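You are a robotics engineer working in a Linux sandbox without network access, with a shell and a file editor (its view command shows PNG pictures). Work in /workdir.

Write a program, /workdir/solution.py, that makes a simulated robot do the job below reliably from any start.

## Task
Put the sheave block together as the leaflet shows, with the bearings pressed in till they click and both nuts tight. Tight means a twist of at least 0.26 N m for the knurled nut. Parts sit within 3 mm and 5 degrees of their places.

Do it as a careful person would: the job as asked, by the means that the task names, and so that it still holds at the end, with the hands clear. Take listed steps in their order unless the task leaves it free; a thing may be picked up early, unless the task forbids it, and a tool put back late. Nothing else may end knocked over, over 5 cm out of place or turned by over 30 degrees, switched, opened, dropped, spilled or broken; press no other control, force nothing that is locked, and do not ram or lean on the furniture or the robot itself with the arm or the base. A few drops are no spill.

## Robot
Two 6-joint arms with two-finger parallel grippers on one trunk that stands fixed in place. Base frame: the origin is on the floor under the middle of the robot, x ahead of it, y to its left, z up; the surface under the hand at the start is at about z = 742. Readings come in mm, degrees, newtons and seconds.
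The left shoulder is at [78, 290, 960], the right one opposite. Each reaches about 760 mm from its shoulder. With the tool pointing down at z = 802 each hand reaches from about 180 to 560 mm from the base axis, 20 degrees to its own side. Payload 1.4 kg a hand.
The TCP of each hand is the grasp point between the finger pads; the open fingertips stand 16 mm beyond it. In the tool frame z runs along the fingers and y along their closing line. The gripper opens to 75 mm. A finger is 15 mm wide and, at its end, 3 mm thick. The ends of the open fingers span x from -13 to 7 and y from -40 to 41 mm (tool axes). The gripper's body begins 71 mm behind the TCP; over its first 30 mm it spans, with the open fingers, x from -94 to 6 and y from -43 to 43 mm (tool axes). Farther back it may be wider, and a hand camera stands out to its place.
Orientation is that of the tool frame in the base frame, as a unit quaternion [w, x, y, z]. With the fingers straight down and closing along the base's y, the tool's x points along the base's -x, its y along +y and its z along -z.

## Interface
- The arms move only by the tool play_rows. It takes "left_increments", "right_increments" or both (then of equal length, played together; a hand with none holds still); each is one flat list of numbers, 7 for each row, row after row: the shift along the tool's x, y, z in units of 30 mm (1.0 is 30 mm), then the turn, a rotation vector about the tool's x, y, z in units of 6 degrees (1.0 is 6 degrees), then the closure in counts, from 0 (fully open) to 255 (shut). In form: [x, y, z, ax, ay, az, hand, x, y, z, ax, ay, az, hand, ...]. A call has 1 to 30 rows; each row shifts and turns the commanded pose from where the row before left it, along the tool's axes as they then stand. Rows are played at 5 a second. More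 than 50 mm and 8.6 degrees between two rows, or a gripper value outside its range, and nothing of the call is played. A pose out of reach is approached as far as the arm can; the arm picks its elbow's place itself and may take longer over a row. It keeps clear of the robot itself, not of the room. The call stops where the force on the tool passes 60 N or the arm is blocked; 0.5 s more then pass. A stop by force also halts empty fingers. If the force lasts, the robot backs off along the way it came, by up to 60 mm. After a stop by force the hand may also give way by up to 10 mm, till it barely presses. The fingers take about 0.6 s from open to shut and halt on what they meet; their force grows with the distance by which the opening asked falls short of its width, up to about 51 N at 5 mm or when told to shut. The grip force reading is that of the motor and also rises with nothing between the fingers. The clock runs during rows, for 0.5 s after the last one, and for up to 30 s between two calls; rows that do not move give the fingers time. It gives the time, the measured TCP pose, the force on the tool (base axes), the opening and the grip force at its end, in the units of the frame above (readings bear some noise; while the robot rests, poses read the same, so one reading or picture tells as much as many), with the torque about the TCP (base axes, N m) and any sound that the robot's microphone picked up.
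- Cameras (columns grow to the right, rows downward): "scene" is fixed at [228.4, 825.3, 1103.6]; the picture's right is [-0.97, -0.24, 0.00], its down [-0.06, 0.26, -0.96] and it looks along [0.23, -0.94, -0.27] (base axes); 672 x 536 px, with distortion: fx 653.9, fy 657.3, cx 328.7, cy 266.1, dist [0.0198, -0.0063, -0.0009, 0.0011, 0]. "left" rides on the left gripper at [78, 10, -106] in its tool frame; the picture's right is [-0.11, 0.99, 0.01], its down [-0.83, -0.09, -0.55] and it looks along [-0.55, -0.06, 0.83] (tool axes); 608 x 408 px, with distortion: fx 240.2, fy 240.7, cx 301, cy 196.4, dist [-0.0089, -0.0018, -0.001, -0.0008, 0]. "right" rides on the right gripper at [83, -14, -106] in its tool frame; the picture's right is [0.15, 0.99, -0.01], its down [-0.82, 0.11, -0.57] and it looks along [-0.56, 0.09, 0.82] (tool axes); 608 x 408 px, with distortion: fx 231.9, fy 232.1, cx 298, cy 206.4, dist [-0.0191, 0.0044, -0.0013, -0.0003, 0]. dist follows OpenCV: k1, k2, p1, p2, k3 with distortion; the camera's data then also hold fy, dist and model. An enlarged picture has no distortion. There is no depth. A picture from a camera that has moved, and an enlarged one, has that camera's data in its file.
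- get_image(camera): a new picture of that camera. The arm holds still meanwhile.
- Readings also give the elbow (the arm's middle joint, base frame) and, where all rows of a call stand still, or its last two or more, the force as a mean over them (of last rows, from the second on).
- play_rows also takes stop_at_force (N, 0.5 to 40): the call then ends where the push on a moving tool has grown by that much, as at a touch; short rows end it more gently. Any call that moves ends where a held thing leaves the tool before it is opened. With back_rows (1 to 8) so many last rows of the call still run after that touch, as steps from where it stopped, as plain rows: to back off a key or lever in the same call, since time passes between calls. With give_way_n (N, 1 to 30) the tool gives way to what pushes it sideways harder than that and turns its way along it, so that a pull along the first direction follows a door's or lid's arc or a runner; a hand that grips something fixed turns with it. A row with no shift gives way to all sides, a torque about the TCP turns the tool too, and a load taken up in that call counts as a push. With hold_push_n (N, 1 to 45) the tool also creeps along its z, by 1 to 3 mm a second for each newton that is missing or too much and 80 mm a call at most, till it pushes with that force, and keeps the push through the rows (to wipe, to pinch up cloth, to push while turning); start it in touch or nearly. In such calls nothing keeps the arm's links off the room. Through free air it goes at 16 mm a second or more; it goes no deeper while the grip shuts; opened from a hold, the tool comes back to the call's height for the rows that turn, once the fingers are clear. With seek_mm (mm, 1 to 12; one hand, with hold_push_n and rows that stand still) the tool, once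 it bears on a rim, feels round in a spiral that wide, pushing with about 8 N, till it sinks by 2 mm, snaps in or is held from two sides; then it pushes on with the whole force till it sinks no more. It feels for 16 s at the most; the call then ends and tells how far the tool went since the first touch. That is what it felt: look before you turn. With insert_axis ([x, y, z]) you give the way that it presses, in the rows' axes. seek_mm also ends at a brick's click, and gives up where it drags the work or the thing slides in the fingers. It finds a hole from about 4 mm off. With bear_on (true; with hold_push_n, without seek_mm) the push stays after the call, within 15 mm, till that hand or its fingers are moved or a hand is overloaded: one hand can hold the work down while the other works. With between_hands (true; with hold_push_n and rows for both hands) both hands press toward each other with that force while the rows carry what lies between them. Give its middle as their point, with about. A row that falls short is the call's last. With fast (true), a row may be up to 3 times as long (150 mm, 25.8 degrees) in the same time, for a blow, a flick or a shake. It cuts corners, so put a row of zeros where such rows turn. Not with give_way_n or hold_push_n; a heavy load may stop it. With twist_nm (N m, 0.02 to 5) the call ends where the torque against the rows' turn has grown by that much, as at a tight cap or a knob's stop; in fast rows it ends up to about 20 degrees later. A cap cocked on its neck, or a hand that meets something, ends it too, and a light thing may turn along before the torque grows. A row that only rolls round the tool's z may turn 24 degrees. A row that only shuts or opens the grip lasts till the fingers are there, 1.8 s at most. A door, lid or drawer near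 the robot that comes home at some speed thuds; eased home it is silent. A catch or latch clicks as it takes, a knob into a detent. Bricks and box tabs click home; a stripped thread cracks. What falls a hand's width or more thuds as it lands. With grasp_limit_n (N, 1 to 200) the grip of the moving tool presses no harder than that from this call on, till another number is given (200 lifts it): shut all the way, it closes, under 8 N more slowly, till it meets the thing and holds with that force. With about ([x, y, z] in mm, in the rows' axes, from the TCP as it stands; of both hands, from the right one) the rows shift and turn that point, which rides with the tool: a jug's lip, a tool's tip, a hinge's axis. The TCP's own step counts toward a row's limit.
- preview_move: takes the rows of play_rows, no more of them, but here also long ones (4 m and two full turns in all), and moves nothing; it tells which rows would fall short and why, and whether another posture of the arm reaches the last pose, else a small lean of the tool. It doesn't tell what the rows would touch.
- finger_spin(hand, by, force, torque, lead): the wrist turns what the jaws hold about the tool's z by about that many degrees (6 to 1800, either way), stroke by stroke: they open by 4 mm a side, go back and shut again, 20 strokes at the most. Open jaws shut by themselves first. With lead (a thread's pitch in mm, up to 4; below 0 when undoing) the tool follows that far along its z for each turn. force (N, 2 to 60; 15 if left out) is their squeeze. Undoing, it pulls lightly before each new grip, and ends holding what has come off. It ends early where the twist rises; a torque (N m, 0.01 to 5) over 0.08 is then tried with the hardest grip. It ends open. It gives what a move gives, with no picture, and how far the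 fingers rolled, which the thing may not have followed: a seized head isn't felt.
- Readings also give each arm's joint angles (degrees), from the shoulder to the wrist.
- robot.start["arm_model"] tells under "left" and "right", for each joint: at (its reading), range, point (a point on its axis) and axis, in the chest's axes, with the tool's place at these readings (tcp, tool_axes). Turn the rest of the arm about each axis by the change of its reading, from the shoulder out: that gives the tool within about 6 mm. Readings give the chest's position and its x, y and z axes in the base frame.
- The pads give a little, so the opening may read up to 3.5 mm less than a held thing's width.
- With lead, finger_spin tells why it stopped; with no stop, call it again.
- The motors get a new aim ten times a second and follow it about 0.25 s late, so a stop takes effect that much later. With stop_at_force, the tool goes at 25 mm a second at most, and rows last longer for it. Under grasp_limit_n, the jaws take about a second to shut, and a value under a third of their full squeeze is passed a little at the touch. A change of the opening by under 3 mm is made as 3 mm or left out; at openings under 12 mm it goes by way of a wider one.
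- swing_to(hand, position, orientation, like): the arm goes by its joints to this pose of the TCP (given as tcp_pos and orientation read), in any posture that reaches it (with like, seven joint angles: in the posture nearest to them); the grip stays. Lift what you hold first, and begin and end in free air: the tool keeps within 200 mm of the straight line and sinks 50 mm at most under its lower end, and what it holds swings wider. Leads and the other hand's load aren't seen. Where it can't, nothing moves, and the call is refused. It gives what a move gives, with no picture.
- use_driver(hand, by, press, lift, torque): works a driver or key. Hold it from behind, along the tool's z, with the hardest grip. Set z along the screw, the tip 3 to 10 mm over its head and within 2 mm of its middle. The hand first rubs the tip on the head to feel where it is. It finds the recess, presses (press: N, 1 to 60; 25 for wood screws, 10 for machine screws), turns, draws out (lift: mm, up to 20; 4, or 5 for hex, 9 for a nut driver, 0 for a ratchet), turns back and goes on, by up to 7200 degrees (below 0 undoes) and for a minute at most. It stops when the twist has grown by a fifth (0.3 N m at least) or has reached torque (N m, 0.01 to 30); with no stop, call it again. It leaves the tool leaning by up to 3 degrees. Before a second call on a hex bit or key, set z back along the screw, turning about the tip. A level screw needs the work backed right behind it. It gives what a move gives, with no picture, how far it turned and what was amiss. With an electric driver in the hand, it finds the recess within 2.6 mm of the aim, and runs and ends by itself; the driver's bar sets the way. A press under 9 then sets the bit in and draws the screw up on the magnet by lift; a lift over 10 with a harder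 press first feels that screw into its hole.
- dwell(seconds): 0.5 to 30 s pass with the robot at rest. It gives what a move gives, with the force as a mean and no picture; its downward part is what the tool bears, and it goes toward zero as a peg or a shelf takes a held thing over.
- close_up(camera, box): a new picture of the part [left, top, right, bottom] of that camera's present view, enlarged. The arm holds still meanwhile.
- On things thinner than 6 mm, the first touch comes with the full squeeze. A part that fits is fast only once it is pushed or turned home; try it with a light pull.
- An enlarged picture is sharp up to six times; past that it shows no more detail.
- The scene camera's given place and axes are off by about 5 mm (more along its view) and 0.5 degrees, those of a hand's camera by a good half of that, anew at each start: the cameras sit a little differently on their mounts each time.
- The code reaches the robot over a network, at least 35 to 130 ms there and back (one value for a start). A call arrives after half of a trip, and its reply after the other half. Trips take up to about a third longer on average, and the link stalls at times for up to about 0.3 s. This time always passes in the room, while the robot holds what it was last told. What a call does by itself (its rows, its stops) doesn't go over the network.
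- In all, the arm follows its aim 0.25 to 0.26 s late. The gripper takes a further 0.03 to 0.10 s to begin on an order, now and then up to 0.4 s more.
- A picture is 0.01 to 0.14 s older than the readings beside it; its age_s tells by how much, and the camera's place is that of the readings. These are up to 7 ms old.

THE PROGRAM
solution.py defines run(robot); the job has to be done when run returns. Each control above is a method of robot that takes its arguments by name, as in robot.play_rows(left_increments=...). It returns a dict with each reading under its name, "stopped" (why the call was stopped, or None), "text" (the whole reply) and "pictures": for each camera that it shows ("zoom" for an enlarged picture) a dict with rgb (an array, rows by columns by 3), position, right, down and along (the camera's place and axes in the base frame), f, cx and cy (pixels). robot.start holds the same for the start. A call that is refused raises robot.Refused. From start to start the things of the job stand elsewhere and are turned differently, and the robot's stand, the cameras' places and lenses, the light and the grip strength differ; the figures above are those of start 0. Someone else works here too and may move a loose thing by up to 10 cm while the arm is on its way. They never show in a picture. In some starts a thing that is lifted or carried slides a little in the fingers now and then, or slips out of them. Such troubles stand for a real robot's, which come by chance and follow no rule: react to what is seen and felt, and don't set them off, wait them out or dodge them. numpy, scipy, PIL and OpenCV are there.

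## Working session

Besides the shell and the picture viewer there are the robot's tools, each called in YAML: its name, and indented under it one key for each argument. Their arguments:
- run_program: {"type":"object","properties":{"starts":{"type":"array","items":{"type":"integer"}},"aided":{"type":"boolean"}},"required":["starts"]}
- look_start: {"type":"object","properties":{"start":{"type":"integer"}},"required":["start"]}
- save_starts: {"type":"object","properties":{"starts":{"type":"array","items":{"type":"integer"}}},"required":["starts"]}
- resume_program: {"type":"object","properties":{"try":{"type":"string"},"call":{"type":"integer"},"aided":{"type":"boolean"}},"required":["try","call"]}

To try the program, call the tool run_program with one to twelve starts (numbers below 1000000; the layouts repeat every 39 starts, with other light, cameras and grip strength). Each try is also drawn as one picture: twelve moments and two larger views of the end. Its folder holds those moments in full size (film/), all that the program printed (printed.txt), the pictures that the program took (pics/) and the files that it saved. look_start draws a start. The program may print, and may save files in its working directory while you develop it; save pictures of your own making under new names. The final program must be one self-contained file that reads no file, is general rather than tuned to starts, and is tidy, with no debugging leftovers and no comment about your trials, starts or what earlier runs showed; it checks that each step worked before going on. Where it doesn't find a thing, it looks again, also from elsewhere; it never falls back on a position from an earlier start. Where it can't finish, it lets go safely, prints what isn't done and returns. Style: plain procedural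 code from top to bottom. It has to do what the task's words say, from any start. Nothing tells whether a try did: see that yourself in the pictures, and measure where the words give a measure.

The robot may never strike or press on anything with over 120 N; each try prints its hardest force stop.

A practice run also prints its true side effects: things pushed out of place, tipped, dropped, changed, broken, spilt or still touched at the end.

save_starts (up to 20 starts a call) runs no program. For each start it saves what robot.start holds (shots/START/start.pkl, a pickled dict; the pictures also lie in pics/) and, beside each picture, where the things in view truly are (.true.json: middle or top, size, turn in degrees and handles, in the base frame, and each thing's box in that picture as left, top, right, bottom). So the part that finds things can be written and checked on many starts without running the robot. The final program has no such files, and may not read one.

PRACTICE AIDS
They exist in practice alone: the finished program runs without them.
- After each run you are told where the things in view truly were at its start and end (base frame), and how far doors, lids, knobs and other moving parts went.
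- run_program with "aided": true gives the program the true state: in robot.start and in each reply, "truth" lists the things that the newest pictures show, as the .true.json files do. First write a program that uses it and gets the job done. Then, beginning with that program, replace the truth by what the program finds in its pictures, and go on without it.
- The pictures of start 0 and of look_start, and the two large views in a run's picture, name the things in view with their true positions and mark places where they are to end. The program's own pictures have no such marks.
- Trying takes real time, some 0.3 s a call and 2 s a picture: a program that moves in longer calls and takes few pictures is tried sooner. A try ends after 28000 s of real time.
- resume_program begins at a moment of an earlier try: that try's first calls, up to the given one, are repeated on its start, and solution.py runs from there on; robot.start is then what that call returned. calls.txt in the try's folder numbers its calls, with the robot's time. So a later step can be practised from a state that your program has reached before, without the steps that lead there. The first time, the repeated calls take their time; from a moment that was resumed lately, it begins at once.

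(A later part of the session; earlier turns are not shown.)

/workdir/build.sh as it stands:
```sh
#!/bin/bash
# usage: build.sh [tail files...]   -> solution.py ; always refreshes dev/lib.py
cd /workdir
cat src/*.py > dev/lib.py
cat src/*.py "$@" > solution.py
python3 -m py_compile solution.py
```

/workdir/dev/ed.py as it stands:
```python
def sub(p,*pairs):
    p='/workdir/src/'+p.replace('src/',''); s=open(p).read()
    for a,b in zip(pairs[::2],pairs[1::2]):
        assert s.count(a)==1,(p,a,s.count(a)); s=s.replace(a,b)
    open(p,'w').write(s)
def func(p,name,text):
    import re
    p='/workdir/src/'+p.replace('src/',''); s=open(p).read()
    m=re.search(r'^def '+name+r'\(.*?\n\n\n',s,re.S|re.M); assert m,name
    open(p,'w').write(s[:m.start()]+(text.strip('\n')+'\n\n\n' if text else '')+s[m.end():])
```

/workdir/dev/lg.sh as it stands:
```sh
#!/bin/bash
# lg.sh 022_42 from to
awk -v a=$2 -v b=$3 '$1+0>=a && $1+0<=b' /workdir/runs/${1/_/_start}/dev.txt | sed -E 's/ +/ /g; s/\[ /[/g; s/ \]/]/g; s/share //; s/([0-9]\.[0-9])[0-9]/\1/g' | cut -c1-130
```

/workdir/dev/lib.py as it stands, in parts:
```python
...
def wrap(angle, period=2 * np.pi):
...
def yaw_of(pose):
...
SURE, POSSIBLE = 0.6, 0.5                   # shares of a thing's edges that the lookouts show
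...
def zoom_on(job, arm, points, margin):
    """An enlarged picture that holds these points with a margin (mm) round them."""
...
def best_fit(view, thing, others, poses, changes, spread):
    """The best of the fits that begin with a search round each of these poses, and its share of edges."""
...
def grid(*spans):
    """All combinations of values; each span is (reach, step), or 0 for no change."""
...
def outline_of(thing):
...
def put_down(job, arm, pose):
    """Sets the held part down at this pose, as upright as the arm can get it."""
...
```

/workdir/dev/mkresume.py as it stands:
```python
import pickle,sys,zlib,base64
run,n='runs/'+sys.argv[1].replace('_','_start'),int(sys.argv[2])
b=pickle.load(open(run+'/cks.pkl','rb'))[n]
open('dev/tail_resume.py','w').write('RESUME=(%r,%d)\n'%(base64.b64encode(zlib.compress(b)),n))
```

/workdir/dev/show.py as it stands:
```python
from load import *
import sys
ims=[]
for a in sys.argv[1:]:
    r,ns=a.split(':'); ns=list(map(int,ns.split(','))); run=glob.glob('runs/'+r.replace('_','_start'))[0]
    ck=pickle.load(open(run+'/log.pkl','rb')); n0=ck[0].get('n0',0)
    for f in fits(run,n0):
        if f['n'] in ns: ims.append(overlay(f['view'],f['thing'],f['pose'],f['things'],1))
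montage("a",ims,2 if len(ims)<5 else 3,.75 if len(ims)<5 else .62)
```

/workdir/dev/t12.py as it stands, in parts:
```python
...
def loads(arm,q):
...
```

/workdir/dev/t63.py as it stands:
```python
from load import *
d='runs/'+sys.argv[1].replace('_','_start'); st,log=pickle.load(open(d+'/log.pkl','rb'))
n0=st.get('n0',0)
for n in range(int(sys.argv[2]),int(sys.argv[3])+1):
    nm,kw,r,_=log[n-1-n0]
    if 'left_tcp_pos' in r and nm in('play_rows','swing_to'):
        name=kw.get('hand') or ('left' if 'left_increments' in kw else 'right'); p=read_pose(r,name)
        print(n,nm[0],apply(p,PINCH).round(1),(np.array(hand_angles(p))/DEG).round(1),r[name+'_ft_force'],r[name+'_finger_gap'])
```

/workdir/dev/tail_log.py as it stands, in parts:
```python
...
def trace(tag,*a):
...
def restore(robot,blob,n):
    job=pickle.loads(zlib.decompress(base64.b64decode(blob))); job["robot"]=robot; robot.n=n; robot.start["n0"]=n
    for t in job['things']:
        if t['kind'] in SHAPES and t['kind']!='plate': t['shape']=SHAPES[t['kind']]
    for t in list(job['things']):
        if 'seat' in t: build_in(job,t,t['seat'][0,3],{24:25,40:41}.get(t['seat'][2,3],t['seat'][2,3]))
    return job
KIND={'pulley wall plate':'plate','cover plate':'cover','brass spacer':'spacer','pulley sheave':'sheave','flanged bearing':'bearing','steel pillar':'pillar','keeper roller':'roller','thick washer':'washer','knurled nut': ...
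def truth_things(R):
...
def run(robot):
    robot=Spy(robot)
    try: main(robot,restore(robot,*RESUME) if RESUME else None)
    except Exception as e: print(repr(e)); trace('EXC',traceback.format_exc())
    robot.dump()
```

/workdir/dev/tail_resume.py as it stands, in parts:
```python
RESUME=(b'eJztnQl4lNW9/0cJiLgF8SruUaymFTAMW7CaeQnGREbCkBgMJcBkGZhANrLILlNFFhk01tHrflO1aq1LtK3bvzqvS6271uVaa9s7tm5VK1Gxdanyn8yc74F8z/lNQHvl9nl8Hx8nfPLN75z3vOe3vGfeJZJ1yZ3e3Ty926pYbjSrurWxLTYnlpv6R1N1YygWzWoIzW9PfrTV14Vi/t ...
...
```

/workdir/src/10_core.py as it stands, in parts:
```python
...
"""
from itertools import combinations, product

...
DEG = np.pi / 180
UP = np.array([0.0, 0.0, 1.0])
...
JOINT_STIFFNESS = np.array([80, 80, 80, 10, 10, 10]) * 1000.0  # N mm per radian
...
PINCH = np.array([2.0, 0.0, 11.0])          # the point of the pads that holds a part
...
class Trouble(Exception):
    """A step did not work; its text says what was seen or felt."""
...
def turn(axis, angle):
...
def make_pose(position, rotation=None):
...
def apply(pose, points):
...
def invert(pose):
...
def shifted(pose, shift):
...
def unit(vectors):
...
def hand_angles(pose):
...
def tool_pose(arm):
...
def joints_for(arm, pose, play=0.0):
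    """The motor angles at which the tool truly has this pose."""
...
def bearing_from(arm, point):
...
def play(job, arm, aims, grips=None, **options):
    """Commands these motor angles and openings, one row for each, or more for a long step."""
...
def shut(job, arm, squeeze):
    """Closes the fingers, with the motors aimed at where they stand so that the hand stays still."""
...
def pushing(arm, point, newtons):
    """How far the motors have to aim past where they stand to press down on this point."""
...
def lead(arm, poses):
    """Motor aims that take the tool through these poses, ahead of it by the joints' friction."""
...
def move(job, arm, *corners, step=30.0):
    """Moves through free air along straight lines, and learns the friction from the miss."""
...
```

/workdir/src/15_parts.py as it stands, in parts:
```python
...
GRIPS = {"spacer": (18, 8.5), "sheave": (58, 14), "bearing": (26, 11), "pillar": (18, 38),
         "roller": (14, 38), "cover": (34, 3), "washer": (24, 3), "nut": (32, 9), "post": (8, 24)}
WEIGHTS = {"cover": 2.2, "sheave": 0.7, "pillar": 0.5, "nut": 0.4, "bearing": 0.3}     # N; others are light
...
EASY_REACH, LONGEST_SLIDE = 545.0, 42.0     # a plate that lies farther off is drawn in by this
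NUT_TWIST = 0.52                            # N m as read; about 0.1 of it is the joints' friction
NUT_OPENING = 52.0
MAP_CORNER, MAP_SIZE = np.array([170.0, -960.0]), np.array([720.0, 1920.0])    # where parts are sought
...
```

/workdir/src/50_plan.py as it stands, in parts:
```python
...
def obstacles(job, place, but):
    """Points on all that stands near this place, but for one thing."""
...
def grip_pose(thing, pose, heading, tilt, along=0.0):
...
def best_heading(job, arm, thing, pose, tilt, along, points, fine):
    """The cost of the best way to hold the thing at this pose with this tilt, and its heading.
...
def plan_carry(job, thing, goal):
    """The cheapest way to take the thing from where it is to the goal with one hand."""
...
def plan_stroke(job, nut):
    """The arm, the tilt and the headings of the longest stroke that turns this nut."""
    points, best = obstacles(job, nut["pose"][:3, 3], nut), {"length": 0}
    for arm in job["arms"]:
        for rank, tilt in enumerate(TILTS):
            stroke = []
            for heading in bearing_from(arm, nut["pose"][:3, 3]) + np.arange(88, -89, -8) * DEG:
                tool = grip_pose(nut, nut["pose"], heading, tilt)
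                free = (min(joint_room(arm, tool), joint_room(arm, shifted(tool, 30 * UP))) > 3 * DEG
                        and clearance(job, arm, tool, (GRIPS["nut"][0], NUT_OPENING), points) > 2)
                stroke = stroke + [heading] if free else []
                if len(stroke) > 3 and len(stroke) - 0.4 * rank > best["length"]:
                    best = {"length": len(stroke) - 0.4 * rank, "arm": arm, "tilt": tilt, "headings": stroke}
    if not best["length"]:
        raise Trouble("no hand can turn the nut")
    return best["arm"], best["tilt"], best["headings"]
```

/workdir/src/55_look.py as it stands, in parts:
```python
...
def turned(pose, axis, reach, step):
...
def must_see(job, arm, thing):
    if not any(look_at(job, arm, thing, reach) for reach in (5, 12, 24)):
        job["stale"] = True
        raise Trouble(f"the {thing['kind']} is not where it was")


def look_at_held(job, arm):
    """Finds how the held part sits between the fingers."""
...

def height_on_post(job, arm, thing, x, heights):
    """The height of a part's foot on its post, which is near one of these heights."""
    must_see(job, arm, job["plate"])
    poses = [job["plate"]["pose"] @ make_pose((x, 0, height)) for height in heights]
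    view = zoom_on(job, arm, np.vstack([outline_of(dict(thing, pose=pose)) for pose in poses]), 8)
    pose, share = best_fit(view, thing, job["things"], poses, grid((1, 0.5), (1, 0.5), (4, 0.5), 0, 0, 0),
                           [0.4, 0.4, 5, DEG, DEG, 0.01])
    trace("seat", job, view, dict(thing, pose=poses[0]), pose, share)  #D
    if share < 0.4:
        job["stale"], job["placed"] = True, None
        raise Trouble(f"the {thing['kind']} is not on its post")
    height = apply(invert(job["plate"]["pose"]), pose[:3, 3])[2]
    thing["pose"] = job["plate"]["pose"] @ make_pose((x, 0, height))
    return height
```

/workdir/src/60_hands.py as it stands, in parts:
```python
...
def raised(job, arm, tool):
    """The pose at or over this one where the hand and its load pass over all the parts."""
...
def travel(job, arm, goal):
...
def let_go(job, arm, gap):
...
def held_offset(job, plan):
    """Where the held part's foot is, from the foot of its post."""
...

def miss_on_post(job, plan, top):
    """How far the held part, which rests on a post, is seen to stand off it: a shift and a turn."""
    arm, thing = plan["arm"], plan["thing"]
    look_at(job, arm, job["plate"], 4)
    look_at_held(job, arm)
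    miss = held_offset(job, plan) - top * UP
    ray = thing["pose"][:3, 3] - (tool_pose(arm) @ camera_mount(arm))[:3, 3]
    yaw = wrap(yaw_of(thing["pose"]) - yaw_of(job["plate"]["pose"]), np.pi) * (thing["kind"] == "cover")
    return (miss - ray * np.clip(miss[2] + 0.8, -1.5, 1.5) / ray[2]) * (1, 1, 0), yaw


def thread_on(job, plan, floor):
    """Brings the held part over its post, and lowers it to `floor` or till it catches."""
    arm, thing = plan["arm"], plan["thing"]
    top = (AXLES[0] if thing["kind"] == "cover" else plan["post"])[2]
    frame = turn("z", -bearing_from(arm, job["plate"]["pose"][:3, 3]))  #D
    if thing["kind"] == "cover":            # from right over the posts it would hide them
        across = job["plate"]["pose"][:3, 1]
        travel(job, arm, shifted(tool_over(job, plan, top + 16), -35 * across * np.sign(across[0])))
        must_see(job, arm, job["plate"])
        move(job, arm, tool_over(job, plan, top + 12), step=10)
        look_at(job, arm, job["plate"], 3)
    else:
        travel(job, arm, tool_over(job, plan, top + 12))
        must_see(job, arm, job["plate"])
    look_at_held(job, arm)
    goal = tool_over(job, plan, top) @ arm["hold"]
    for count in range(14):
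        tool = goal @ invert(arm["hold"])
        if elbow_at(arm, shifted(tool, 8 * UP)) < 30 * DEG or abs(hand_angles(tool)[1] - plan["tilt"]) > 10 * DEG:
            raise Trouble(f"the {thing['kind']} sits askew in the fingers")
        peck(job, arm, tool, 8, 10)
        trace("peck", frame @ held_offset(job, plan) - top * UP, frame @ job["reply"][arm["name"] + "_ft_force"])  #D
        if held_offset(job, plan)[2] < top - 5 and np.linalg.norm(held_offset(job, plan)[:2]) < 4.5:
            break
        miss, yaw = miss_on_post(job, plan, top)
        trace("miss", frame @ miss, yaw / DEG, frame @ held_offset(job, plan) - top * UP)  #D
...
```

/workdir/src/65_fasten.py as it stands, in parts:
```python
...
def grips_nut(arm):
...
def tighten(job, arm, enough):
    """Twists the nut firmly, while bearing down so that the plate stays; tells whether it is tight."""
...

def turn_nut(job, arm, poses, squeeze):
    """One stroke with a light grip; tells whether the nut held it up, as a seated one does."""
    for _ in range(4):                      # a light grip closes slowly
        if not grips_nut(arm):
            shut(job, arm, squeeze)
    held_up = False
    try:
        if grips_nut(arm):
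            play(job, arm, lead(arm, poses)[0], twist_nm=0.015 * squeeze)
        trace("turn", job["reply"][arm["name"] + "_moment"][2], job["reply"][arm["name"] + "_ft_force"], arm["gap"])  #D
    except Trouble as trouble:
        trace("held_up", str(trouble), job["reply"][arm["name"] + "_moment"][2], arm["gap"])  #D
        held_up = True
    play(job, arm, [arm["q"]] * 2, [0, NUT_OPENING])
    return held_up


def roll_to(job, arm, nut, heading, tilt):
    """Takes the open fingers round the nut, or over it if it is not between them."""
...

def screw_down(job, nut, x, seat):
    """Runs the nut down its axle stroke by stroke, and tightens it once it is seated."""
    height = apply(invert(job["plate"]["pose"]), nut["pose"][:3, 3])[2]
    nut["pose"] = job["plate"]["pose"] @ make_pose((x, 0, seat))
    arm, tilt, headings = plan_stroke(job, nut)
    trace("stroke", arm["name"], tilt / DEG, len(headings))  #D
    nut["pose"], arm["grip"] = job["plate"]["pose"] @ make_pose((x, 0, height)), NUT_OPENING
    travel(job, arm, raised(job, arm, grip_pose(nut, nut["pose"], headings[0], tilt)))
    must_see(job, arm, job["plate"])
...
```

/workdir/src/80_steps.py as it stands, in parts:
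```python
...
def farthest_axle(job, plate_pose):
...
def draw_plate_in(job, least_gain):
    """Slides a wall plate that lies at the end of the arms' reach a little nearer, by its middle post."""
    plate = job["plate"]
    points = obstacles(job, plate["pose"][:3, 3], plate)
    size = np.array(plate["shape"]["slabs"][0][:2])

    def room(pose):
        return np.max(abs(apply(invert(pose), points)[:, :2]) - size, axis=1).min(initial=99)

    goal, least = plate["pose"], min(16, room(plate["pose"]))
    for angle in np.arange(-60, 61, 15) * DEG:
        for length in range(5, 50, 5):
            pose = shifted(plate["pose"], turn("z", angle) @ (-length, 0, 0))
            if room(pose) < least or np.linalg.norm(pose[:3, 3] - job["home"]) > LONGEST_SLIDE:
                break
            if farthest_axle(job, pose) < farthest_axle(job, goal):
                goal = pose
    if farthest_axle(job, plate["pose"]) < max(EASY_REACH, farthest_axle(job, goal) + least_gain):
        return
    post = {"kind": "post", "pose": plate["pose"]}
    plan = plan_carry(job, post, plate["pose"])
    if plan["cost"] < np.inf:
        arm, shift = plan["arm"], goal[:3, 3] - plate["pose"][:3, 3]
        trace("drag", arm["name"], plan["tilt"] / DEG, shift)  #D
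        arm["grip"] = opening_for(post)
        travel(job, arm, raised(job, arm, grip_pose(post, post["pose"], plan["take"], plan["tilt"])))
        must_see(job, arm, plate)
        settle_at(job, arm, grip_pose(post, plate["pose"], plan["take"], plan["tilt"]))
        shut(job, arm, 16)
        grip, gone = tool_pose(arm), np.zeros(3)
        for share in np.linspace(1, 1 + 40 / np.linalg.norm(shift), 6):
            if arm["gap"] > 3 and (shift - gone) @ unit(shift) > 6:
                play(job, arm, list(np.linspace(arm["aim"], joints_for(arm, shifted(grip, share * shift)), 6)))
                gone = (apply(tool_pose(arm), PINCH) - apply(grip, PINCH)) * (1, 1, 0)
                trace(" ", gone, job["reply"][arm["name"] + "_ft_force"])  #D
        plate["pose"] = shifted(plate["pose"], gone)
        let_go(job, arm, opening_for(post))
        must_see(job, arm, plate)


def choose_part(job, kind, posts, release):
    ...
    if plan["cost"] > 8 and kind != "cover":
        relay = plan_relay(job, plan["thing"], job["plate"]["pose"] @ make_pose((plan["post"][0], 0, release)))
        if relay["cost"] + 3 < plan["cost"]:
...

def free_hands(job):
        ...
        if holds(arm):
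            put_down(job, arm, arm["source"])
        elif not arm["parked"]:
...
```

```bash
cd /workdir && cat > /tmp/e1.py <<'E'
import sys; sys.path.insert(0,'dev')
from ed import *
func('65_fasten.py','tighten','''def tighten(job, arm, slips):
    """Twists the nut on in small steps, while bearing down so that the plate stays.

    Gives "tight", "free" if it turned easily all the way, or "slipped" if the twist stopped growing.
    """
    shut(job, arm, 200)
    tool, twists, angle, enough = tool_pose(arm), [0.0], 0.0, NUT_TWIST - 0.02 * min(slips, 4)
    axle, push = make_pose(apply(tool, PINCH)), pushing(arm, apply(tool, PINCH), 9.0 + 2 * min(slips, 4))
    play(job, arm, [arm["q"] + share * push for share in (0.3, 0.7, 1)])
    outcome = "free"
    while outcome == "free" and (angle < FINE_STROKE or twists[-1] > SEATED_TWIST) and grips_nut(arm):
        angle += min((enough + 0.1 - twists[-1]) * 1000 / JOINT_STIFFNESS[5], 2.3 * DEG)
        pose = axle @ make_pose(0, turn("z", -angle)) @ invert(axle) @ tool
        play(job, arm, [joints_for(arm, pose, arm["play"]) + push])
        twists.append(job["reply"][arm["name"] + "_moment"][2])
        trace("tight", twists[-1], job["reply"][arm["name"] + "_ft_force"], arm["gap"], hand_angles(tool_pose(arm))[0] / DEG)  #D
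        if twists[-1] >= enough and grips_nut(arm):
            outcome = "tight"
        elif sum(twist > SEATED_TWIST for twist in twists) > 5:
            outcome = "slipped"
    play(job, arm, [arm["q"]] * 3, [0, 0, NUT_OPENING])
    return outcome
''')
func('65_fasten.py','screw_down','''def run_down(job, arm, nut, x, seat, tilt, headings):
    """Turns the nut with long, light strokes till it is near its seat."""
    heights, squeeze, per_turn = [height_on_post(job, arm, nut, x)], 7.0, 1 + 45 // len(headings)
    for _ in range(14 * per_turn):
        trace("height", heights[-1], squeeze)  #D
        stalled = len(heights) > per_turn and heights[-1 - per_turn] - heights[-1] < 0.4
        if heights[-1] < seat + (3.5 if stalled else 1.9):
            return
        roll_to(job, arm, nut, headings[0], tilt)
        low = shifted(nut["pose"], (-4 if heights[-1] > seat + 6 else -1) * UP)
        turn_nut(job, arm, [grip_pose(nut, low, heading, tilt) for heading in headings], squeeze)
        squeeze = min(squeeze + 2 * bool(stalled), 22.0)
        heights.append(height_on_post(job, arm, nut, x))
    raise Trouble("the nut does not run down its thread")


def screw_down(job, nut, x, seat):
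    """Runs the nut down its axle and tightens it."""
    on_plate = make_pose((x, 0, nut["pose"][2, 3] - job["plate"]["pose"][2, 3]))
    nut["pose"] = job["plate"]["pose"] @ make_pose((x, 0, seat))
    arm, tilt, headings = plan_stroke(job, nut)
    trace("stroke", arm["name"], tilt / DEG, len(headings))  #D
    nut["pose"], arm["grip"] = job["plate"]["pose"] @ on_plate, NUT_OPENING
    travel(job, arm, raised(job, arm, grip_pose(nut, nut["pose"], headings[0], tilt)))
    must_see(job, arm, job["plate"])
    nut["pose"] = job["plate"]["pose"] @ on_plate
    move(job, arm, grip_pose(nut, nut["pose"], headings[0], tilt), step=10)
    run_down(job, arm, nut, x, seat, tilt, headings)
    slips = 0
    for _ in range(28):                     # the twist is read best with the hand in line with the arm
        in_line = bearing_from(arm, nut["pose"][:3, 3]) + FINE_STROKE / 2
        roll_to(job, arm, nut, min(max(in_line, headings[-1] + FINE_STROKE), headings[0]), tilt)
        outcome = tighten(job, arm, slips)
        height = height_on_post(job, arm, nut, x)
        trace("height", height, outcome)  #D
        if outcome == "tight" and height < seat + 3:
            return let_go(job, arm, NUT_OPENING)
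        slips += outcome != "free"
        if slips > 5:
            break
    raise Trouble("the nut does not get tight")
''')
func('65_fasten.py','turn_nut','''def turn_nut(job, arm, poses, squeeze):
    """One stroke with a light grip; it ends early if the nut holds it up."""
    for _ in range(4):                      # a light grip closes slowly
        if not grips_nut(arm):
            shut(job, arm, squeeze)
    if grips_nut(arm):
        with suppress(Trouble):
            play(job, arm, lead(arm, poses)[0], twist_nm=0.018 * squeeze)
    trace("turn", job["reply"][arm["name"] + "_moment"][2], job["reply"][arm["name"] + "_ft_force"], arm["gap"])  #D
    play(job, arm, [arm["q"]] * 2, [0, NUT_OPENING])
''')
sub('10_core.py','from itertools import','from contextlib import suppress\nfrom itertools import')
sub('15_parts.py','NUT_OPENING = 52.0','SEATED_TWIST = 0.25                         # N m as read; a free nut takes far less\nNUT_OPENING, FINE_STROKE = 52.0, 44 * DEG')
sub('55_look.py','''def height_on_post(job, arm, thing, x, heights):
    """The height of a part's foot on its post, which is near one of these heights."""
''','''def height_on_post(job, arm, thing, x, heights=None):
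    """The height of a part's foot on its post, which is near one of these heights or else its last one."""
    if heights is None:
        heights = [thing["pose"][2, 3] - job["plate"]["pose"][2, 3]]
''')
sub('50_plan.py','if len(stroke) > 3 and','if len(stroke) > 6 and')
sub('60_hands.py','''    return (miss - ray *''','''    trace("raw", *[turn("z", -plan["put"]) @ v for v in (miss, unit(ray), thing["pose"][:3, 2] / DEG)])  #D
    return (miss - ray *''')
E
python3 /tmp/e1.py && dev/lg.sh 030_233 640 700 | grep -E "miss|peck|held" | head -32;  dev/lg.sh 030_198 495 545 | grep -E "miss|peck|held|look" | head -32
```

```text
649 held washer 0.9 [2.3 -0.1 1.9 -4.1 2.9 -0.]
653 held washer 0.8 [0.5 -0.0 -0.1 -0.4 -0.9 0.]
655 peck [4.4 -1.4 -1.0] [-8.1 0.7 3.9]
657 held washer 0.8 [0.8 0.0 -0.2 0.0 -0.1 -0.]
657 miss [6.1 -1.8 0.] 0.0 [5.0 -1.9 -0.5]
659 peck [-0.7 -0.6 -0.4] [-1.4 0.5 3.8]
661 held washer 0.8 [0.3 -0.0 -0.1 0.1 -0.1 0.]
661 miss [-0.3 0.2 0.] 0.0 [-0.7 0.1 -0.7]
663 peck [-0.2 -0.6 -0.7] [-2.2 -0.0 3.]
665 held washer 0.9 [-0.4 0.0 0.2 -0.0 0.5 0.]
665 miss [-0.2 -0.4 0.] 0.0 [-1.1 -0.5 -0.5]
667 peck [0.4 0.1 -0.9] [0.7 -1.4 3.7]
669 held washer 0.8 [-0.2 -0.0 0.0 -0.2 -0.1 -0.]
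669 miss [0.9 0.4 0.] 0.0 [-0.1 0.3 -0.5]
671 peck [-0.9 -0.5 0.2] [-4.3 0.5 3.6]
673 held washer 0.8 [-0.1 -0.0 0.0 -0. -0.2 -0.]
673 miss [0.2 0.1 0.] 0.0 [-1.1 -0.0 -0.4]
675 peck [-1.9 0.3 -0.6] [-2.8 0.1 4.1]
677 held washer 0.9 [-0.1 0.0 0.0 -0.0 -0.1 -0.]
677 miss [-0.5 -0.1 0.] 0.0 [-1.9 -0.3 -0.4]
679 peck [-0.1 -0.3 -0.1] [-0.1 -0.6 2.3]
681 held washer 0.9 [-0.2 0.0 0.0 0.0 -0.2 -0.]
681 miss [-0.2 0.0 0.] 0.0 [0.0 0.0 -0.8]
683 peck [-0.4 -0.3 -0.5] [-0.9 -0.2 2.3]
685 held washer 0.9 [-0.1 0. 0.0 -0. -0.1 -0.]
685 miss [0.7 0.2 0.] 0.0 [-0.8 0.1 -0.3]
687 peck [-0.9 -0.7 -0.4] [-1.3 -0.3 2.9]
689 held washer 0.9 [-0.1 0. 0.0 0.0 -0.1 -0.]
689 miss [0.4 -0.6 0.] 0.0 [-1.5 -0.8 -0.2]
691 peck [0.2 0.2 -0.5] [-4.3 0.0 2.6]
693 held washer 0.9 [-0.2 -0.0 0.0 -0.0 -0.1 -0.]
693 miss [-0.0 0.6 0.] 0.0 [-0.2 0.6 -0.7]
495 look cover 0.8 [-0.4 0.3 -0.2 -0.0 0.1 0.0]
499 held cover 0.7 [-0.5 -0. 0.5 0.0 -0.0 -0.0]
502 look plate 0.5 [-1.8 -1.1 1.6 -0.5 0.0 0.1]
504 look plate 0.4 [-1.2 -8.9 -0.2 0.0 0.0 -0.3]
505 held cover 0.8 [0. -0.0 -0.0 0.0 -0.0 0.0]
507 peck [6.6 0.2 1.3] [2.4 0.0 2.]
508 look plate 0.4 [0.9 -4.1 0.5 -0.0 -0.2 -4.2]
509 held cover 0.8 [0.0 0.0 0.0 0.0 -1.2 0.0]
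509 miss [11.2 -5.5 0.] 0.4 [6.6 0.5 1.1]
511 peck [-4.4 4.7 -0.1] [-2.5 -0.4 1.6]
512 look plate 0.6 [0.7 -5.1 -0.0 -0.1 -0.1 0.4]
513 held cover 0.7 [-0.0 0.0 0.0 -0.1 -0.2 0.0]
513 miss [-4.6 -3.6 0.] -0.5 [-8.2 1.1 0.2]
515 peck [-4.3 3.9 1.2] [-1.2 -0.9 1.6]
516 look plate 0.6 [-0.0 -1.5 0.6 -0.0 -0.1 0.0]
517 held cover 0.8 [0. -0.0 -0.0 -0.0 -0.0 0.0]
517 miss [-0.8 -2.8 0.] -0.0 [-5.5 3.3 0.6]
519 peck [-4.7 4.7 1.0] [5.5 1.0 3.2]
520 look plate 0.6 [-1.1 -0.2 0.2 -0.2 -0.0 0.1]
521 held cover 0.8 [0.0 0.0 0.0 -0.0 -0.1 -0.]
521 miss [-1.4 0.0 0.] -0.0 [-5.9 5.9 0.5]
523 peck [-3.4 6.3 0.3] [1.5 1.0 1.4]
524 look plate 0.6 [0.5 -0.3 0.0 -0.1 -0.0 -0.0]
525 held cover 0.8 [0.0 0.0 0. 0.0 -0.5 0.0]
525 miss [-0.5 1.8 0.] 0.1 [-3.8 6.0 0.1]
527 peck [-3.2 3.9 -0.3] [2.8 0.3 1.4]
528 look plate 0.5 [-0.2 0.7 -0.4 -0.0 0.0 -0.]
529 held cover 0.8 [0.0 0.0 0.0 0.0 -0.8 0.0]
529 miss [0.0 0.6 0.] -0.1 [-3.1 4.7 0.0]
531 peck [-2.6 4.5 0.5] [2.8 -0.0 1.8]
532 look plate 0.6 [0.8 0.5 -0.1 0.2 -0.0 -0.2]
533 held cover 0.8 [-0.0 0.0 0.0 0.0 -0.6 0.0]
```

```bash
cd /workdir && python3 dev/show.py 030_198:520,521 030_233:668,669
```

```text
(no output)
```

View /workdir/v/a.png

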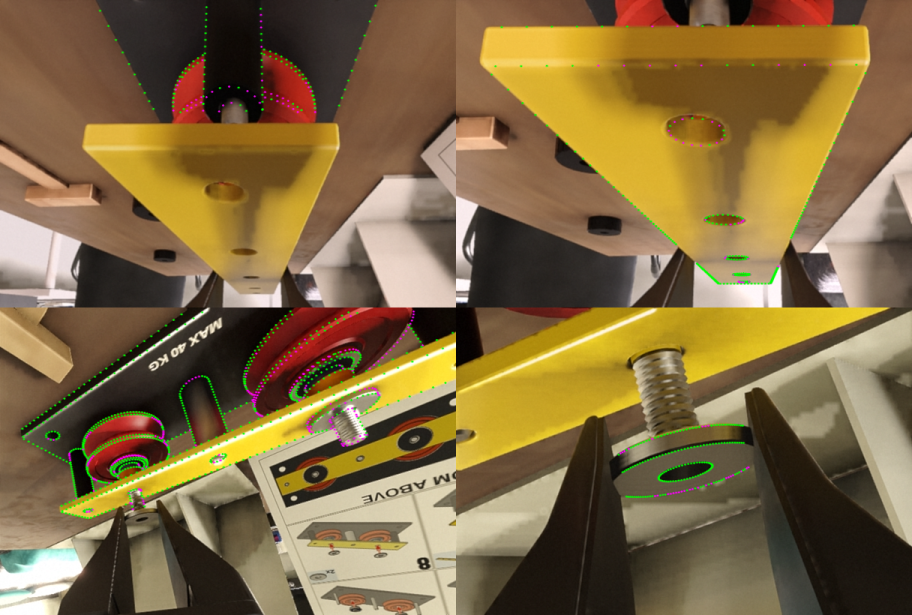

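```bash
cd /workdir && cat > dev/t81.py <<'E'
import glob,sys,re,numpy as np,collections
np.set_printoptions(precision=2,suppress=True,linewidth=200)
def vs(l): return [np.array(m.split(),float) for m in re.findall(r'\[([^\]]*)\]',l)]
rows=collections.defaultdict(list); sh=collections.defaultdict(list); zs=collections.defaultdict(list)
for tag in sys.argv[1:]:
  for d in sorted(glob.glob('runs/%s_start*'%tag)):
    prev=None
    for l in open(d+'/dev.txt'):
        w=l.split()
        if len(w)<3: continue
        if w[1]=='CHECKPOINT': kind=w[2]
        if w[1]=='plan': tilt=vs(l)[0][0]; n=0
        if w[1]=='look' and w[2]=='plate': sh[kind].append(float(w[4]))
        if w[1]=='miss': zs[kind].append(vs(l)[1][2])
        if w[1]=='peck':
            n+=1; v=vs(l)[0]
            if v[2]<-5: rows[(kind,tilt>30)].append(np.r_[v[:2],n,tilt])
for k in sorted(rows):
    a=np.array(rows[k]); print(k[0],int(k[1]),len(a),a.mean(0),a[:,:2].std(0),'first',(a[:,2]==1).sum(), a[:,0].round(1) if k[0] in('washer',) and k[1] else '')
for k in sh: print(k,np.percentile(sh[k],[2,10,50,90]),'z',np.percentile(zs[k] or [0],[10,50,90]))
E
python3 dev/t81.py 027 030; sed -n 1,171p src/30_edges.py | grep -A22 "^def best_fit\|^def refine"
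```

```text
bearing 0 23 [-0.34  0.3   1.39 20.17] [0.41 0.48] first 19 
bearing 1 9 [-0.    0.26  1.67 34.44] [0.53 0.42] first 7 
cover 0 5 [ 0.16  0.02  1.4  17.6 ] [0.6  0.21] first 3 
cover 1 10 [ 0.21  0.23  1.2  38.7 ] [0.93 0.73] first 8 
nut 0 14 [ 0.48  0.4   1.14 20.86] [0.37 0.54] first 12 
nut 1 10 [-0.01  0.11  2.   32.5 ] [0.81 0.29] first 6 
pillar 0 5 [-0.5  0.5  1.  18.6] [0.19 0.2 ] first 5 
pillar 1 11 [-1.65  0.24  1.55 33.73] [3.66 0.36] first 8 
roller 0 21 [ 0.5   0.38  1.1  22.57] [0.59 0.49] first 19 
roller 1 9 [ 1.17  0.36  1.11 33.  ] [0.44 0.49] first 8 
sheave 0 10 [-0.29  0.27  1.1  20.6 ] [0.88 0.32] first 9 
sheave 1 22 [ 0.48  0.45  1.59 34.45] [0.67 0.36] first 21 
spacer 0 34 [-0.29  0.36  1.26 21.71] [0.45 0.57] first 26 
spacer 1 30 [-0.61  0.3   1.4  33.67] [0.65 0.5 ] first 23 
washer 0 11 [ 0.74  0.99  1.45 18.91] [0.36 0.4 ] first 6 
washer 1 17 [ 1.08  0.58  2.76 36.  ] [0.99 0.45] first 9 [ 0.2 -1.   1.4  3.2  0.2  0.2  1.7  1.   1.7  1.6  1.   2.   0.6 -0.1  1.   1.1  2.5]
spacer [0.58 0.67 0.75 0.81] z [-3.34 -0.68  0.07]
sheave [0.59 0.71 0.78 0.82] z [-0.14  0.33  0.68]
bearing [0.42 0.68 0.72 0.77] z [-2.27 -0.56  0.21]
pillar [0.4  0.65 0.7  0.74] z [-8.38 -0.49  0.72]
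roller [0.6  0.66 0.69 0.73] z [-1.4  -1.27 -1.06]
cover [0.34 0.51 0.61 0.8 ] z [-0.18  0.3   0.86]
washer [0.39 0.64 0.68 0.73] z [-3.48 -1.08 -0.25]
nut [0.26 0.57 0.68 0.76] z [-4.28 -0.72  0.41]
def best_fit(view, thing, others, poses, changes, spread):
    """The best of the fits that begin with a search round each of these poses, and its share of edges."""
    others, fits = [other for other in others if other is not thing], []
    for pose in poses:
        guess = dict(thing, pose=pose)
        found = search_pose([view], guess, others, changes, max(0.8, np.ptp(changes[:, :3]) / 20))
        fits.append(refine_pose([view], guess, others, found, spread, (5, 3, 2, 1.5, 1, 1))[:2])
    return max(fits, key=lambda fit: fit[1])


def grid(*spans):
    """All combinations of values; each span is (reach, step), or 0 for no change."""
    axes = [np.arange(-int(s[0] / s[1]), int(s[0] / s[1]) + 1) * s[1] if s else [0.0] for s in spans]
    return np.stack(np.meshgrid(*axes, indexing="ij"), axis=-1).reshape(-1, len(spans))


def nearest_edges(view, pixels, normals, reach):
    """How far along each normal the picture has an edge, and how clear it is, from 0 to 1."""
    steps = np.arange(-int(2 * reach) - 2, int(2 * reach) + 3)
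    low, high = (np.int32(bound(pixels, axis=0) + bound(steps) + pad).clip(0) for bound, pad in ((np.min, -5), (np.max, 6)))
    smooth = cv2.GaussianBlur(view["rgb"][low[1]:high[1], low[0]:high[0]].astype(np.float32), (0, 0), 0.7)
    spots = (pixels - low)[:, None] + steps[:, None] * normals[:, None]
    sideways = (normals[:, ::-1] * (1, -1))[:, None]
--
def refine_pose(views, thing, others, pose, spread, reaches=(3, 2, 1.5, 1, 1)):
    """Fits the pose to the edges, within about `spread` of the one that the thing is thought to have.

    Gives the pose, the share of its edges that were found, and the inverse of its covariance.
    """
    trust, share = np.diag(np.asarray(spread, float) ** -2), 0.0
    certainty = trust
    for reach in reaches:
        offsets, clear, slopes = np.zeros(0), np.zeros(0), np.zeros((0, 6))
        for view in views:
            pixels, normals, flow = seen_edges(view, thing, pose, others)
            if len(pixels):
                coarse = max(1.0, 0.2 * scale_of(view, pose))
                found = nearest_edges(view, pixels, normals, reach * coarse)
                offsets, clear = np.r_[offsets, found[0] / coarse], np.r_[clear, found[1]]
                slopes = np.vstack([slopes, np.einsum("ni,nij->nj", normals, flow) / coarse])
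        gone, step = six_of(invert(thing["pose"]) @ pose), np.zeros(6)
        for _ in range(4):
            fit = clear / (1 + ((offsets - slopes @ step) / reach) ** 2) ** 2
            certainty = (slopes.T * fit) @ slopes / EDGE_NOISE**2 + trust
            step = np.linalg.solve(certainty, (slopes.T * fit) @ offsets / EDGE_NOISE**2 - trust @ gone)
        pose = pose @ small_pose(step)
        share = np.sum(clear * (np.abs(offsets - slopes @ step) < 1.3)) / max(len(clear), 25)
```

```bash
cd /workdir && cat > /tmp/e2.py <<'E'
import sys; sys.path.insert(0,'dev')
from ed import *
func('55_look.py','look_at','''def fit_near(job, view, thing, reach):
    span = (reach, max(1, reach / 12))
    if "slabs" in thing["shape"]:
        poses, changes = turned(thing["pose"], "z", reach / 75, 0.15), grid(span, span, 0, 0, 0, (0.075, 0.012))
        spread = [20, 20, 1, 0.4 * DEG, 0.4 * DEG, 0.2]
    else:
        poses, changes = [thing["pose"]], grid(span, span, (2, 2), 0, 0, 0)
        spread = [20, 20, 1.5, 0.1 * DEG, 0.1 * DEG, 0.2]
    return best_fit(view, thing, job["things"], poses, changes, spread)


def look_at(job, arm, thing, reach):
    """Finds a thing that stands within about `reach` of its place; tells whether it was there."""
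    view = zoom_on(job, arm, outline_of(thing), reach + 4)
    fit = fit_near(job, view, thing, reach)
    if fit[1] < SURE:                       # a poor fit may be a false one
        wide = fit_near(job, view, thing, 2.4 * reach)
        fit = wide if wide[1] > fit[1] + 0.04 else fit
    trace("look", job, view, thing, *fit)  #D
    if fit[1] > 0.45:
        thing["pose"] = fit[0]
    return fit[1] > 0.45
''')
sub('55_look.py','for reach in (5, 12, 24)','for reach in (5, 12)')
func('60_hands.py','miss_on_post','''def miss_on_post(job, plan):
    """How far the held part, which rests on a post, is seen to stand off it: a shift and a turn."""
    arm, thing = plan["arm"], plan["thing"]
    look_at(job, arm, job["plate"], 4)
    look_at_held(job, arm)
    yaw = wrap(yaw_of(thing["pose"]) - yaw_of(job["plate"]["pose"]), np.pi) * (thing["kind"] == "cover")
    return held_offset(job, plan) * (1, 1, 0), yaw
''')
sub('60_hands.py','''    for count in range(14):
        tool = goal''','''    # Where the post may truly be, from where it is seen; the camera errs most along its view.
    spots = grid((5, 0.25), (2.5, 0.25), 0)
    odds = (1 + (spots[:, 0] / 1.8) ** 2 + (spots[:, 1] / 0.8) ** 2) ** -2
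    spots = spots @ turn("z", plan["put"]).T
    for _ in range(20):
        tool = goal''',
'''miss_on_post(job, plan, top)
        trace("miss", frame @ miss, yaw / DEG, frame @ held_offset(job, plan) - top * UP)  #D
        wish = turn("z", 2.4 * count) @ (0.12 * count, 0, 0)
        goal = make_pose(goal[:3, 3] + 0.8 * (wish - miss),''','''miss_on_post(job, plan)
        odds *= 1 - 0.8 * np.exp(-np.sum((spots - miss) ** 2, axis=1))
        trace("miss", frame @ spots[odds.argmax()], yaw / DEG, frame @ held_offset(job, plan) - top * UP, frame @ thing["pose"][:3, 2] / DEG)  #D
        goal = make_pose(goal[:3, 3] + 0.8 * (spots[odds.argmax()] - miss),''',
'''frame = turn("z", -bearing_from(arm, job["plate"]["pose"][:3, 3]))''','''frame = turn("z", -plan["put"])''',
'''look_at(job, arm, job["plate"], 3)''','''look_at(job, arm, job["plate"], 4)''')
E
python3 /tmp/e2.py; dev/lg.sh 030_233 318 362 | grep -E "miss|peck|held|lower" | sed -n '1,7p;26,40p'; dev/lg.sh 030_224 251 266; python3 dev/t63.py 030_224 255 266;  python3 dev/t63.py 030_200 363 374
```

```text
318 peck [-2.0 -2.8 0.5] [1.1 -0.8 3.7]
320 held sheave 0.6 [0.0 -0.0 -0.0 -0.1 -0.1 0.]
320 miss [0.2 -1.2 0.] -0.0 [-2.1 -2.6 0.4]
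322 peck [-2.7 -2.6 0.9] [2.1 -0.3 3.4]
324 held sheave 0.6 [0. -0.0 0.0 -0.0 -0.0 0.]
324 miss [-0.6 -0.9 0.] -0.0 [-2.8 -2.1 0.3]
326 peck [-0.9 -0.7 0.1] [1.3 -1.0 1.5]
352 held sheave 0.6 [0.0 -0.0 0.0 -0.0 -0.0 0.]
352 miss [-0.6 -1.0 0.] -0.0 [-2.6 -2.2 0.3]
354 peck [-1.4 -0.8 -0.1] [0.2 -0.4 2.3]
356 held sheave 0.6 [0.0 -0. 0.0 -0.0 -0.0 0.]
356 miss [-3.7 -1.6 0.] -0.0 [-1.0 -0.0 -2.8]
358 peck [-0.7 -0.1 -5.3] [0.3 -1.0 2.]
359 lower 44.0 [0.6 0.1 56.4] [-8.9 0.0 2.8]
251 CHECKPOINT bearing t=315 real=417 mb=243 cpu=50
251 drag right 31.0 [-20. -34.6 0.]
254 look plate 0.7 [-0.5 0.0 -0.6 0.1 -0.0 0.0]
255 settle [-2.3 0.3 -2.4]
256 settle [-2.7 -0.3 -2.7]
257 settle [-1.3 -0.1 -2.5]
259 [-7.1 -6.5 0.] [9.0, 8.0, -0.4]
260 [-13.9 -10.9 -0.] [4.1, 6.8, -0.1]
261 [-18.0 -13.7 0.] [7.5, 7.5, -0.6]
262 [-24.9 -18.8 0.] [6.5, 8.4, 0.1]
263 [-31.3 -24.2 0.] [5.8, 10.4, -0.3]
266 look plate 0.3 [4.9 5.3 -0.2 0.1 0.2 4.5]
255 p [588.3 -66.2 758.5] [22.5 31.2] [-3.0, -1.2, 2.1] 19.0
256 p [588.2 -67.1 758.1] [22.5 31. ] [-6.3, -1.4, 0.7] 19.0
257 p [589.3 -66.2 758.4] [22.5 31.2] [-6.0, -2.2, 0.7] 19.0
258 p [589.3 -65.6 759.1] [22.5 31.2] [2.0, 1.1, 0.8] 7.8
259 p [582.5 -72.5 759.8] [24.8 36.1] [9.0, 8.0, -0.4] 8.0
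260 p [575.7 -77.  759.5] [25.5 35.8] [4.1, 6.8, -0.1] 8.0
261 p [571.5 -79.8 759.6] [26.  35.8] [7.5, 7.5, -0.6] 8.0
262 p [564.6 -84.9 760. ] [26.5 35.6] [6.5, 8.4, 0.1] 8.2
263 p [558.3 -90.3 760. ] [27.2 35.4] [5.8, 10.4, -0.3] 8.4
264 p [558.6 -89.  760. ] [27.5 35.7] [3.0, 1.6, -0.4] 20.4
265 p [556.3 -90.7 831. ] [27.5 35.5] [-0.3, -0.3, -2.5] 20.4
364 p [574.8 -39.6 762.4] [ 4.8 34.9] [-0.2, 1.4, 2.2] 19.8
365 p [575.5 -40.4 761.7] [ 5.1 34.6] [-3.4, -1.3, 0.5] 19.8
366 p [575.1 -39.9 762.1] [ 5.1 34.7] [2.3, 2.0, -0.6] 7.4
367 p [561.6 -47.2 761.8] [ 8.1 37.6] [6.8, 8.5, 0.4] 8.4
368 p [556.1 -49.8 761.5] [ 8.6 37.7] [6.2, 8.5, 0.0] 8.4
369 p [549.  -53.4 761.6] [ 9.2 37.3] [3.1, 7.4, -0.1] 8.6
370 p [542.2 -57.2 761.6] [ 9.8 36.8] [3.4, 9.5, 0.6] 8.8
371 p [536.4 -61.1 761.7] [10.4 36.6] [5.9, 11.6, 0.5] 8.8
372 p [535.3 -58.6 761.5] [10.9 36.5] [-0.8, -0.6, -0.2] 19.8
373 p [537.  -61.2 831.7] [10.5 36.4] [-3.8, -0.8, -1.4] 19.8
```

```bash
cd /workdir && cat > /tmp/e3.py <<'E'
import sys; sys.path.insert(0,'dev')
from ed import *
func('50_plan.py','plan_relay','''def free_spots(job, thing):
    """Poses on the table, where parts have stood, that have room for this one."""
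    return [make_pose(spot, thing["pose"][:3, :3]) for spot in job["spots"]
            if np.linalg.norm((obstacles(job, spot, thing) - spot)[:, :2], axis=1).min(initial=99)
            > GRIPS[thing["kind"]][0] / 2 + 8]


def plan_relay(job, thing, goal):
    """The best way to a free spot from which the thing can be taken on to its goal."""
    best = {"cost": np.inf}
    for pose in free_spots(job, thing):
        if np.linalg.norm(pose[:3, 3] - thing["pose"][:3, 3]) > 20:
            onward = plan_carry(job, dict(thing, pose=pose), goal)["cost"]
            plan = plan_carry(job, thing, pose) if onward < best["cost"] else best
            if plan["cost"] + onward < best["cost"]:
                best = dict(plan, cost=plan["cost"] + onward, spot=pose)
    return best


def plan_put_back(job, arm):
    """Where to set down the held part: at its old place, but a washer, which tips off its bar, on the table."""
    thing, best = arm["held"], (np.inf, arm["source"])
    for pose in free_spots(job, thing) * (thing["kind"] == "washer"):
        cost, heading = best_heading(job, arm, thing, pose, hand_angles(invert(arm["hold"]))[1], 0,
                                     obstacles(job, pose[:3, 3], thing), False)
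        if cost < best[0]:
            best = cost, make_pose(pose[:3, 3], turn("z", heading))
    return best[1]
''')
sub('80_steps.py','put_down(job, arm, arm["source"])','put_down(job, arm, plan_put_back(job, arm))',
'''        grip, gone = tool_pose(arm), np.zeros(3)
        for share in np.linspace(1, 1 + 40 / np.linalg.norm(shift), 6):
            if arm["gap"] > 3 and (shift - gone) @ unit(shift) > 6:
                play(job, arm, list(np.linspace(arm["aim"], joints_for(arm, shifted(grip, share * shift)), 6)))
                gone = (apply(tool_pose(arm), PINCH) - apply(grip, PINCH)) * (1, 1, 0)
                trace(" ", gone, job["reply"][arm["name"] + "_ft_force"])  #D
        plate["pose"] = shifted(plate["pose"], gone)
''','''        grip = tool_pose(arm)
        for length in np.arange(-10, 41, 8) + np.linalg.norm(shift):
            pinch, free = apply(tool_pose(arm), PINCH), room(plate["pose"])
            play(job, arm, list(np.linspace(arm["aim"], joints_for(arm, shifted(grip, length * unit(shift))), 6)))
            plate["pose"] = shifted(plate["pose"], (apply(tool_pose(arm), PINCH) - pinch) * (1, 1, 0))
            seen = look_at(job, arm, plate, 5)
            turned_by = abs(wrap(yaw_of(plate["pose"]) - yaw_of(job["home"]), np.pi))
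            trace(" ", plate["pose"][:3, 3] - job["home"][:3, 3], turned_by / DEG, room(plate["pose"]))  #D
            if (not seen or arm["gap"] < 3 or (goal - plate["pose"])[:3, 3] @ unit(shift) < 6
                    or turned_by > 15 * DEG or room(plate["pose"]) < min(12, free - 1)):
                break
''','''pose[:3, 3] - job["home"])''','''(pose - job["home"])[:3, 3])''',
'''    if farthest_axle(job, plate["pose"]) < max(EASY_REACH, farthest_axle(job, goal) + least_gain):
        return
''','''    if (farthest_axle(job, plate["pose"]) < max(EASY_REACH, farthest_axle(job, goal) + least_gain)
            or turned_by() > 12 * DEG):
        return
''','''    goal, least = plate''','''    def turned_by():
        return abs(wrap(yaw_of(plate["pose"]) - yaw_of(job["home"]), np.pi))

    goal, least = plate''','''            turned_by = abs(wrap(yaw_of(plate["pose"]) - yaw_of(job["home"]), np.pi))
''','','turned_by / DEG','turned_by() / DEG','turned_by > 15','turned_by() > 15')
sub('15_parts.py','"post": (8, 24)','"post": (8, 20)')
E
python3 /tmp/e3.py; grep -n '"home"' src/*.py | cut -c1-150; cat src/70_survey.py
```

```text
src/80_steps.py:17:        return abs(wrap(yaw_of(plate["pose"]) - yaw_of(job["home"]), np.pi))
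src/80_steps.py:23:            if room(pose) < least or np.linalg.norm((pose - job["home"])[:3, 3]) > LONGEST_SLIDE:
src/80_steps.py:46:            trace(" ", plate["pose"][:3, 3] - job["home"][:3, 3], turned_by() / DEG, room(plate["pose"]))  #D
# ---------------------------------------------------------------- looking round
def rise(job, arm):
    """Lifts the hand straight up from where it starts, above all that may stand beside it."""
    place = apply(tool_pose(arm), PINCH)
    bearing, reach = bearing_from(arm, place), np.clip(np.linalg.norm((place - arm["base"])[:2]), 240, 420)
    tilt = max(20, reach / 14) * DEG
    swing(job, arm, joints_for(arm, around_shoulder(arm, bearing, reach, PARKED[2], tilt, -bearing / 2)))


def go_if_free(job, arm, pose):
    """Takes the hand to a pose from which to look, unless that is near a stand or behind one."""
    place = apply(pose, PINCH)
    inner = around_shoulder(arm, bearing_from(arm, place), 260, place[2], hand_angles(pose)[1])
    ways = route(job, arm, raised(job, arm, tool_pose(arm)), pose), [inner, pose]
    if min(way_margin(job, arm, way) for way in ways) < 20:
        return False
    travel(job, arm, pose)
    return True


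def take_tiles(job, arm, station):
    """Enlarged pictures of all the table that the camera shows."""
    for left, top in product((0, 0.3125, 0.625), (0, 0.27)):
        box = np.array([left, top, left + 0.375, top + 0.375]) * np.tile(arm["lens"]["size"], 2)
        job["views"].append(dict(take_picture(job, arm, box), station=station))


def missing(job, enough):
    return [kind for kind, count in wanted(job).items()
            if sum(thing["kind"] == kind and thing["share"] > enough for thing in job["things"]) < count]


def look_round(job, rounds):
    """Finds the loose things, going on to the next round of lookouts while any is missing or unclear."""
    aside = np.array([6, 12, 0, 0, 10]) * np.sin(2.0 * job["surveys"])     # never twice from the same places
    job["surveys"] += 1
    for lookouts in rounds:
        for arm, lookout in product(job["arms"], lookouts):
            arm["grip"] = FULL_GAP
            if go_if_free(job, arm, lookout_pose(arm, *lookout + aside)):
                take_tiles(job, arm, len(job["stations"] or job["views"]))
                if job["stations"]:
                    link_views(job, take_picture(job, arm))
        job["things"] = find_things(job)
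        trace("found", *[f"{t['kind'][:2]}{100 * t['share']:.0f}" for t in job["things"]], missing(job, SURE))  #D
        if not missing(job, SURE):
            break
    if "plate" in missing(job, 0):
        raise Trouble("the wall plate is not to be seen")
    job["plate"] = job["things"][0]


def look_from_low(job, place):
    """Adds pictures in the postures of the work itself to the calibration."""
    for arm in job["arms"]:
        far, bearing = np.linalg.norm((place - arm["base"])[:2]), bearing_from(arm, place)
        for reach, tilt, roll in ((min(far - 70, 500), 15, 0), (min(far - 30, 490), 10, 70),
                                  (min(far - 30, 490), 10, -70), (min(far, 570), 32, 0), (330, 15, 0)):
            pose = around_shoulder(arm, bearing, reach, job["table"] + 125, tilt * DEG, roll * DEG)
            if far < 720 and go_if_free(job, arm, pose):
                link_views(job, take_picture(job, arm))


def survey(job):
    """Calibrates the arms and finds the stands and the parts."""
    for arm in job["arms"]:
        rise(job, arm)
        move(job, arm, lookout_pose(arm, *FIRST_LOOKOUTS[-2]), step=40)
    for arm in job["arms"]:
        tips = []
        for lookout in FIRST_LOOKOUTS:
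            move(job, arm, lookout_pose(arm, *lookout), step=40)
            if lookout in HIGH_LOOKOUTS:
                take_tiles(job, arm, len(job["stations"]))
            link_views(job, take_picture(job, arm))
            tips.append(zoom_on(job, arm, apply(tool_pose(arm), [[6, -45, 5], [6, 45, 5]]), 8))
        arm["parked"] = True
        find_fingertips(arm, tips)
    calibrate(job)
    stands = find_stands(job)
    job["clutter"] = points_on(stands)
    look_round(job, ([], LOW_LOOKOUTS))
    look_from_low(job, job["plate"]["pose"][:3, 3])
    calibrate(job, part_links(job))
    for stand in stands:
        refit(job, job["stations"], stand)
    for thing in job["things"]:
        refit(job, views_of(job["views"], thing)[:5], thing)
    job.update(clutter=points_on(stands), home=job["plate"]["pose"][:3, 3], views=[], stations=[])


def survey_again(job):
    """Finds all the loose things anew; what has been put on the wall plate goes where that goes."""
    before, job["views"] = job["plate"]["pose"], []
    for arm in job["arms"]:
        park(job, arm)
    look_round(job, (HIGH_LOOKOUTS, LOW_LOOKOUTS))
    for thing in job["things"]:
        refit(job, views_of(job["views"], thing)[:5], thing)
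    if job["placed"]:
        job["placed"]["pose"] = job["plate"]["pose"] @ invert(before) @ job["placed"]["pose"]
        job["things"].append(job["placed"])
    job.update(stale=False, views=[])
```

```bash
cd /workdir && python3 - <<'E'
import sys; sys.path.insert(0,'dev')
from ed import *
sub('70_survey.py','home=job["plate"]["pose"][:3, 3]','home=job["plate"]["pose"]')
s=open('dev/tail_log.py').read()
s=s.replace("    return job\n","    if job['home'].ndim==1: job['home']=make_pose(job['home'],job['plate']['pose'][:3,:3])\n    return job\n")
s=s.replace("restore(robot,*RESUME) if","restore(robot,*min(RESUME,key=lambda r:np.abs(np.array(r[2])-(robot.start['left_tcp_pos']+robot.start['right_tcp_pos'])).sum())[:2]) if")
open('dev/tail_log.py','w').write(s)
open('dev/mkresume.py','w').write('''import pickle,sys,zlib,base64
out=[]
for a in sys.argv[2:]:
    run,n=a.split(':'); run='runs/'+run.replace('_','_start'); n=int(n)
    b=pickle.load(open(run+'/cks.pkl','rb'))[n]; r=pickle.loads(b)['reply']
    out.append((base64.b64encode(zlib.compress(b)),n,list(r['left_tcp_pos'])+list(r['right_tcp_pos'])))
open('dev/tail_resume.py','w').write('RESUME=%r\\nATTEMPTS=%s\\n'%(out,sys.argv[1]))
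''')
E
python3 dev/mkresume.py 2 030_233:639 030_198:489 030_201:633 030_200:359 && ./build.sh dev/tail_log.py dev/tail_resume.py
```

```text
(no output)
```

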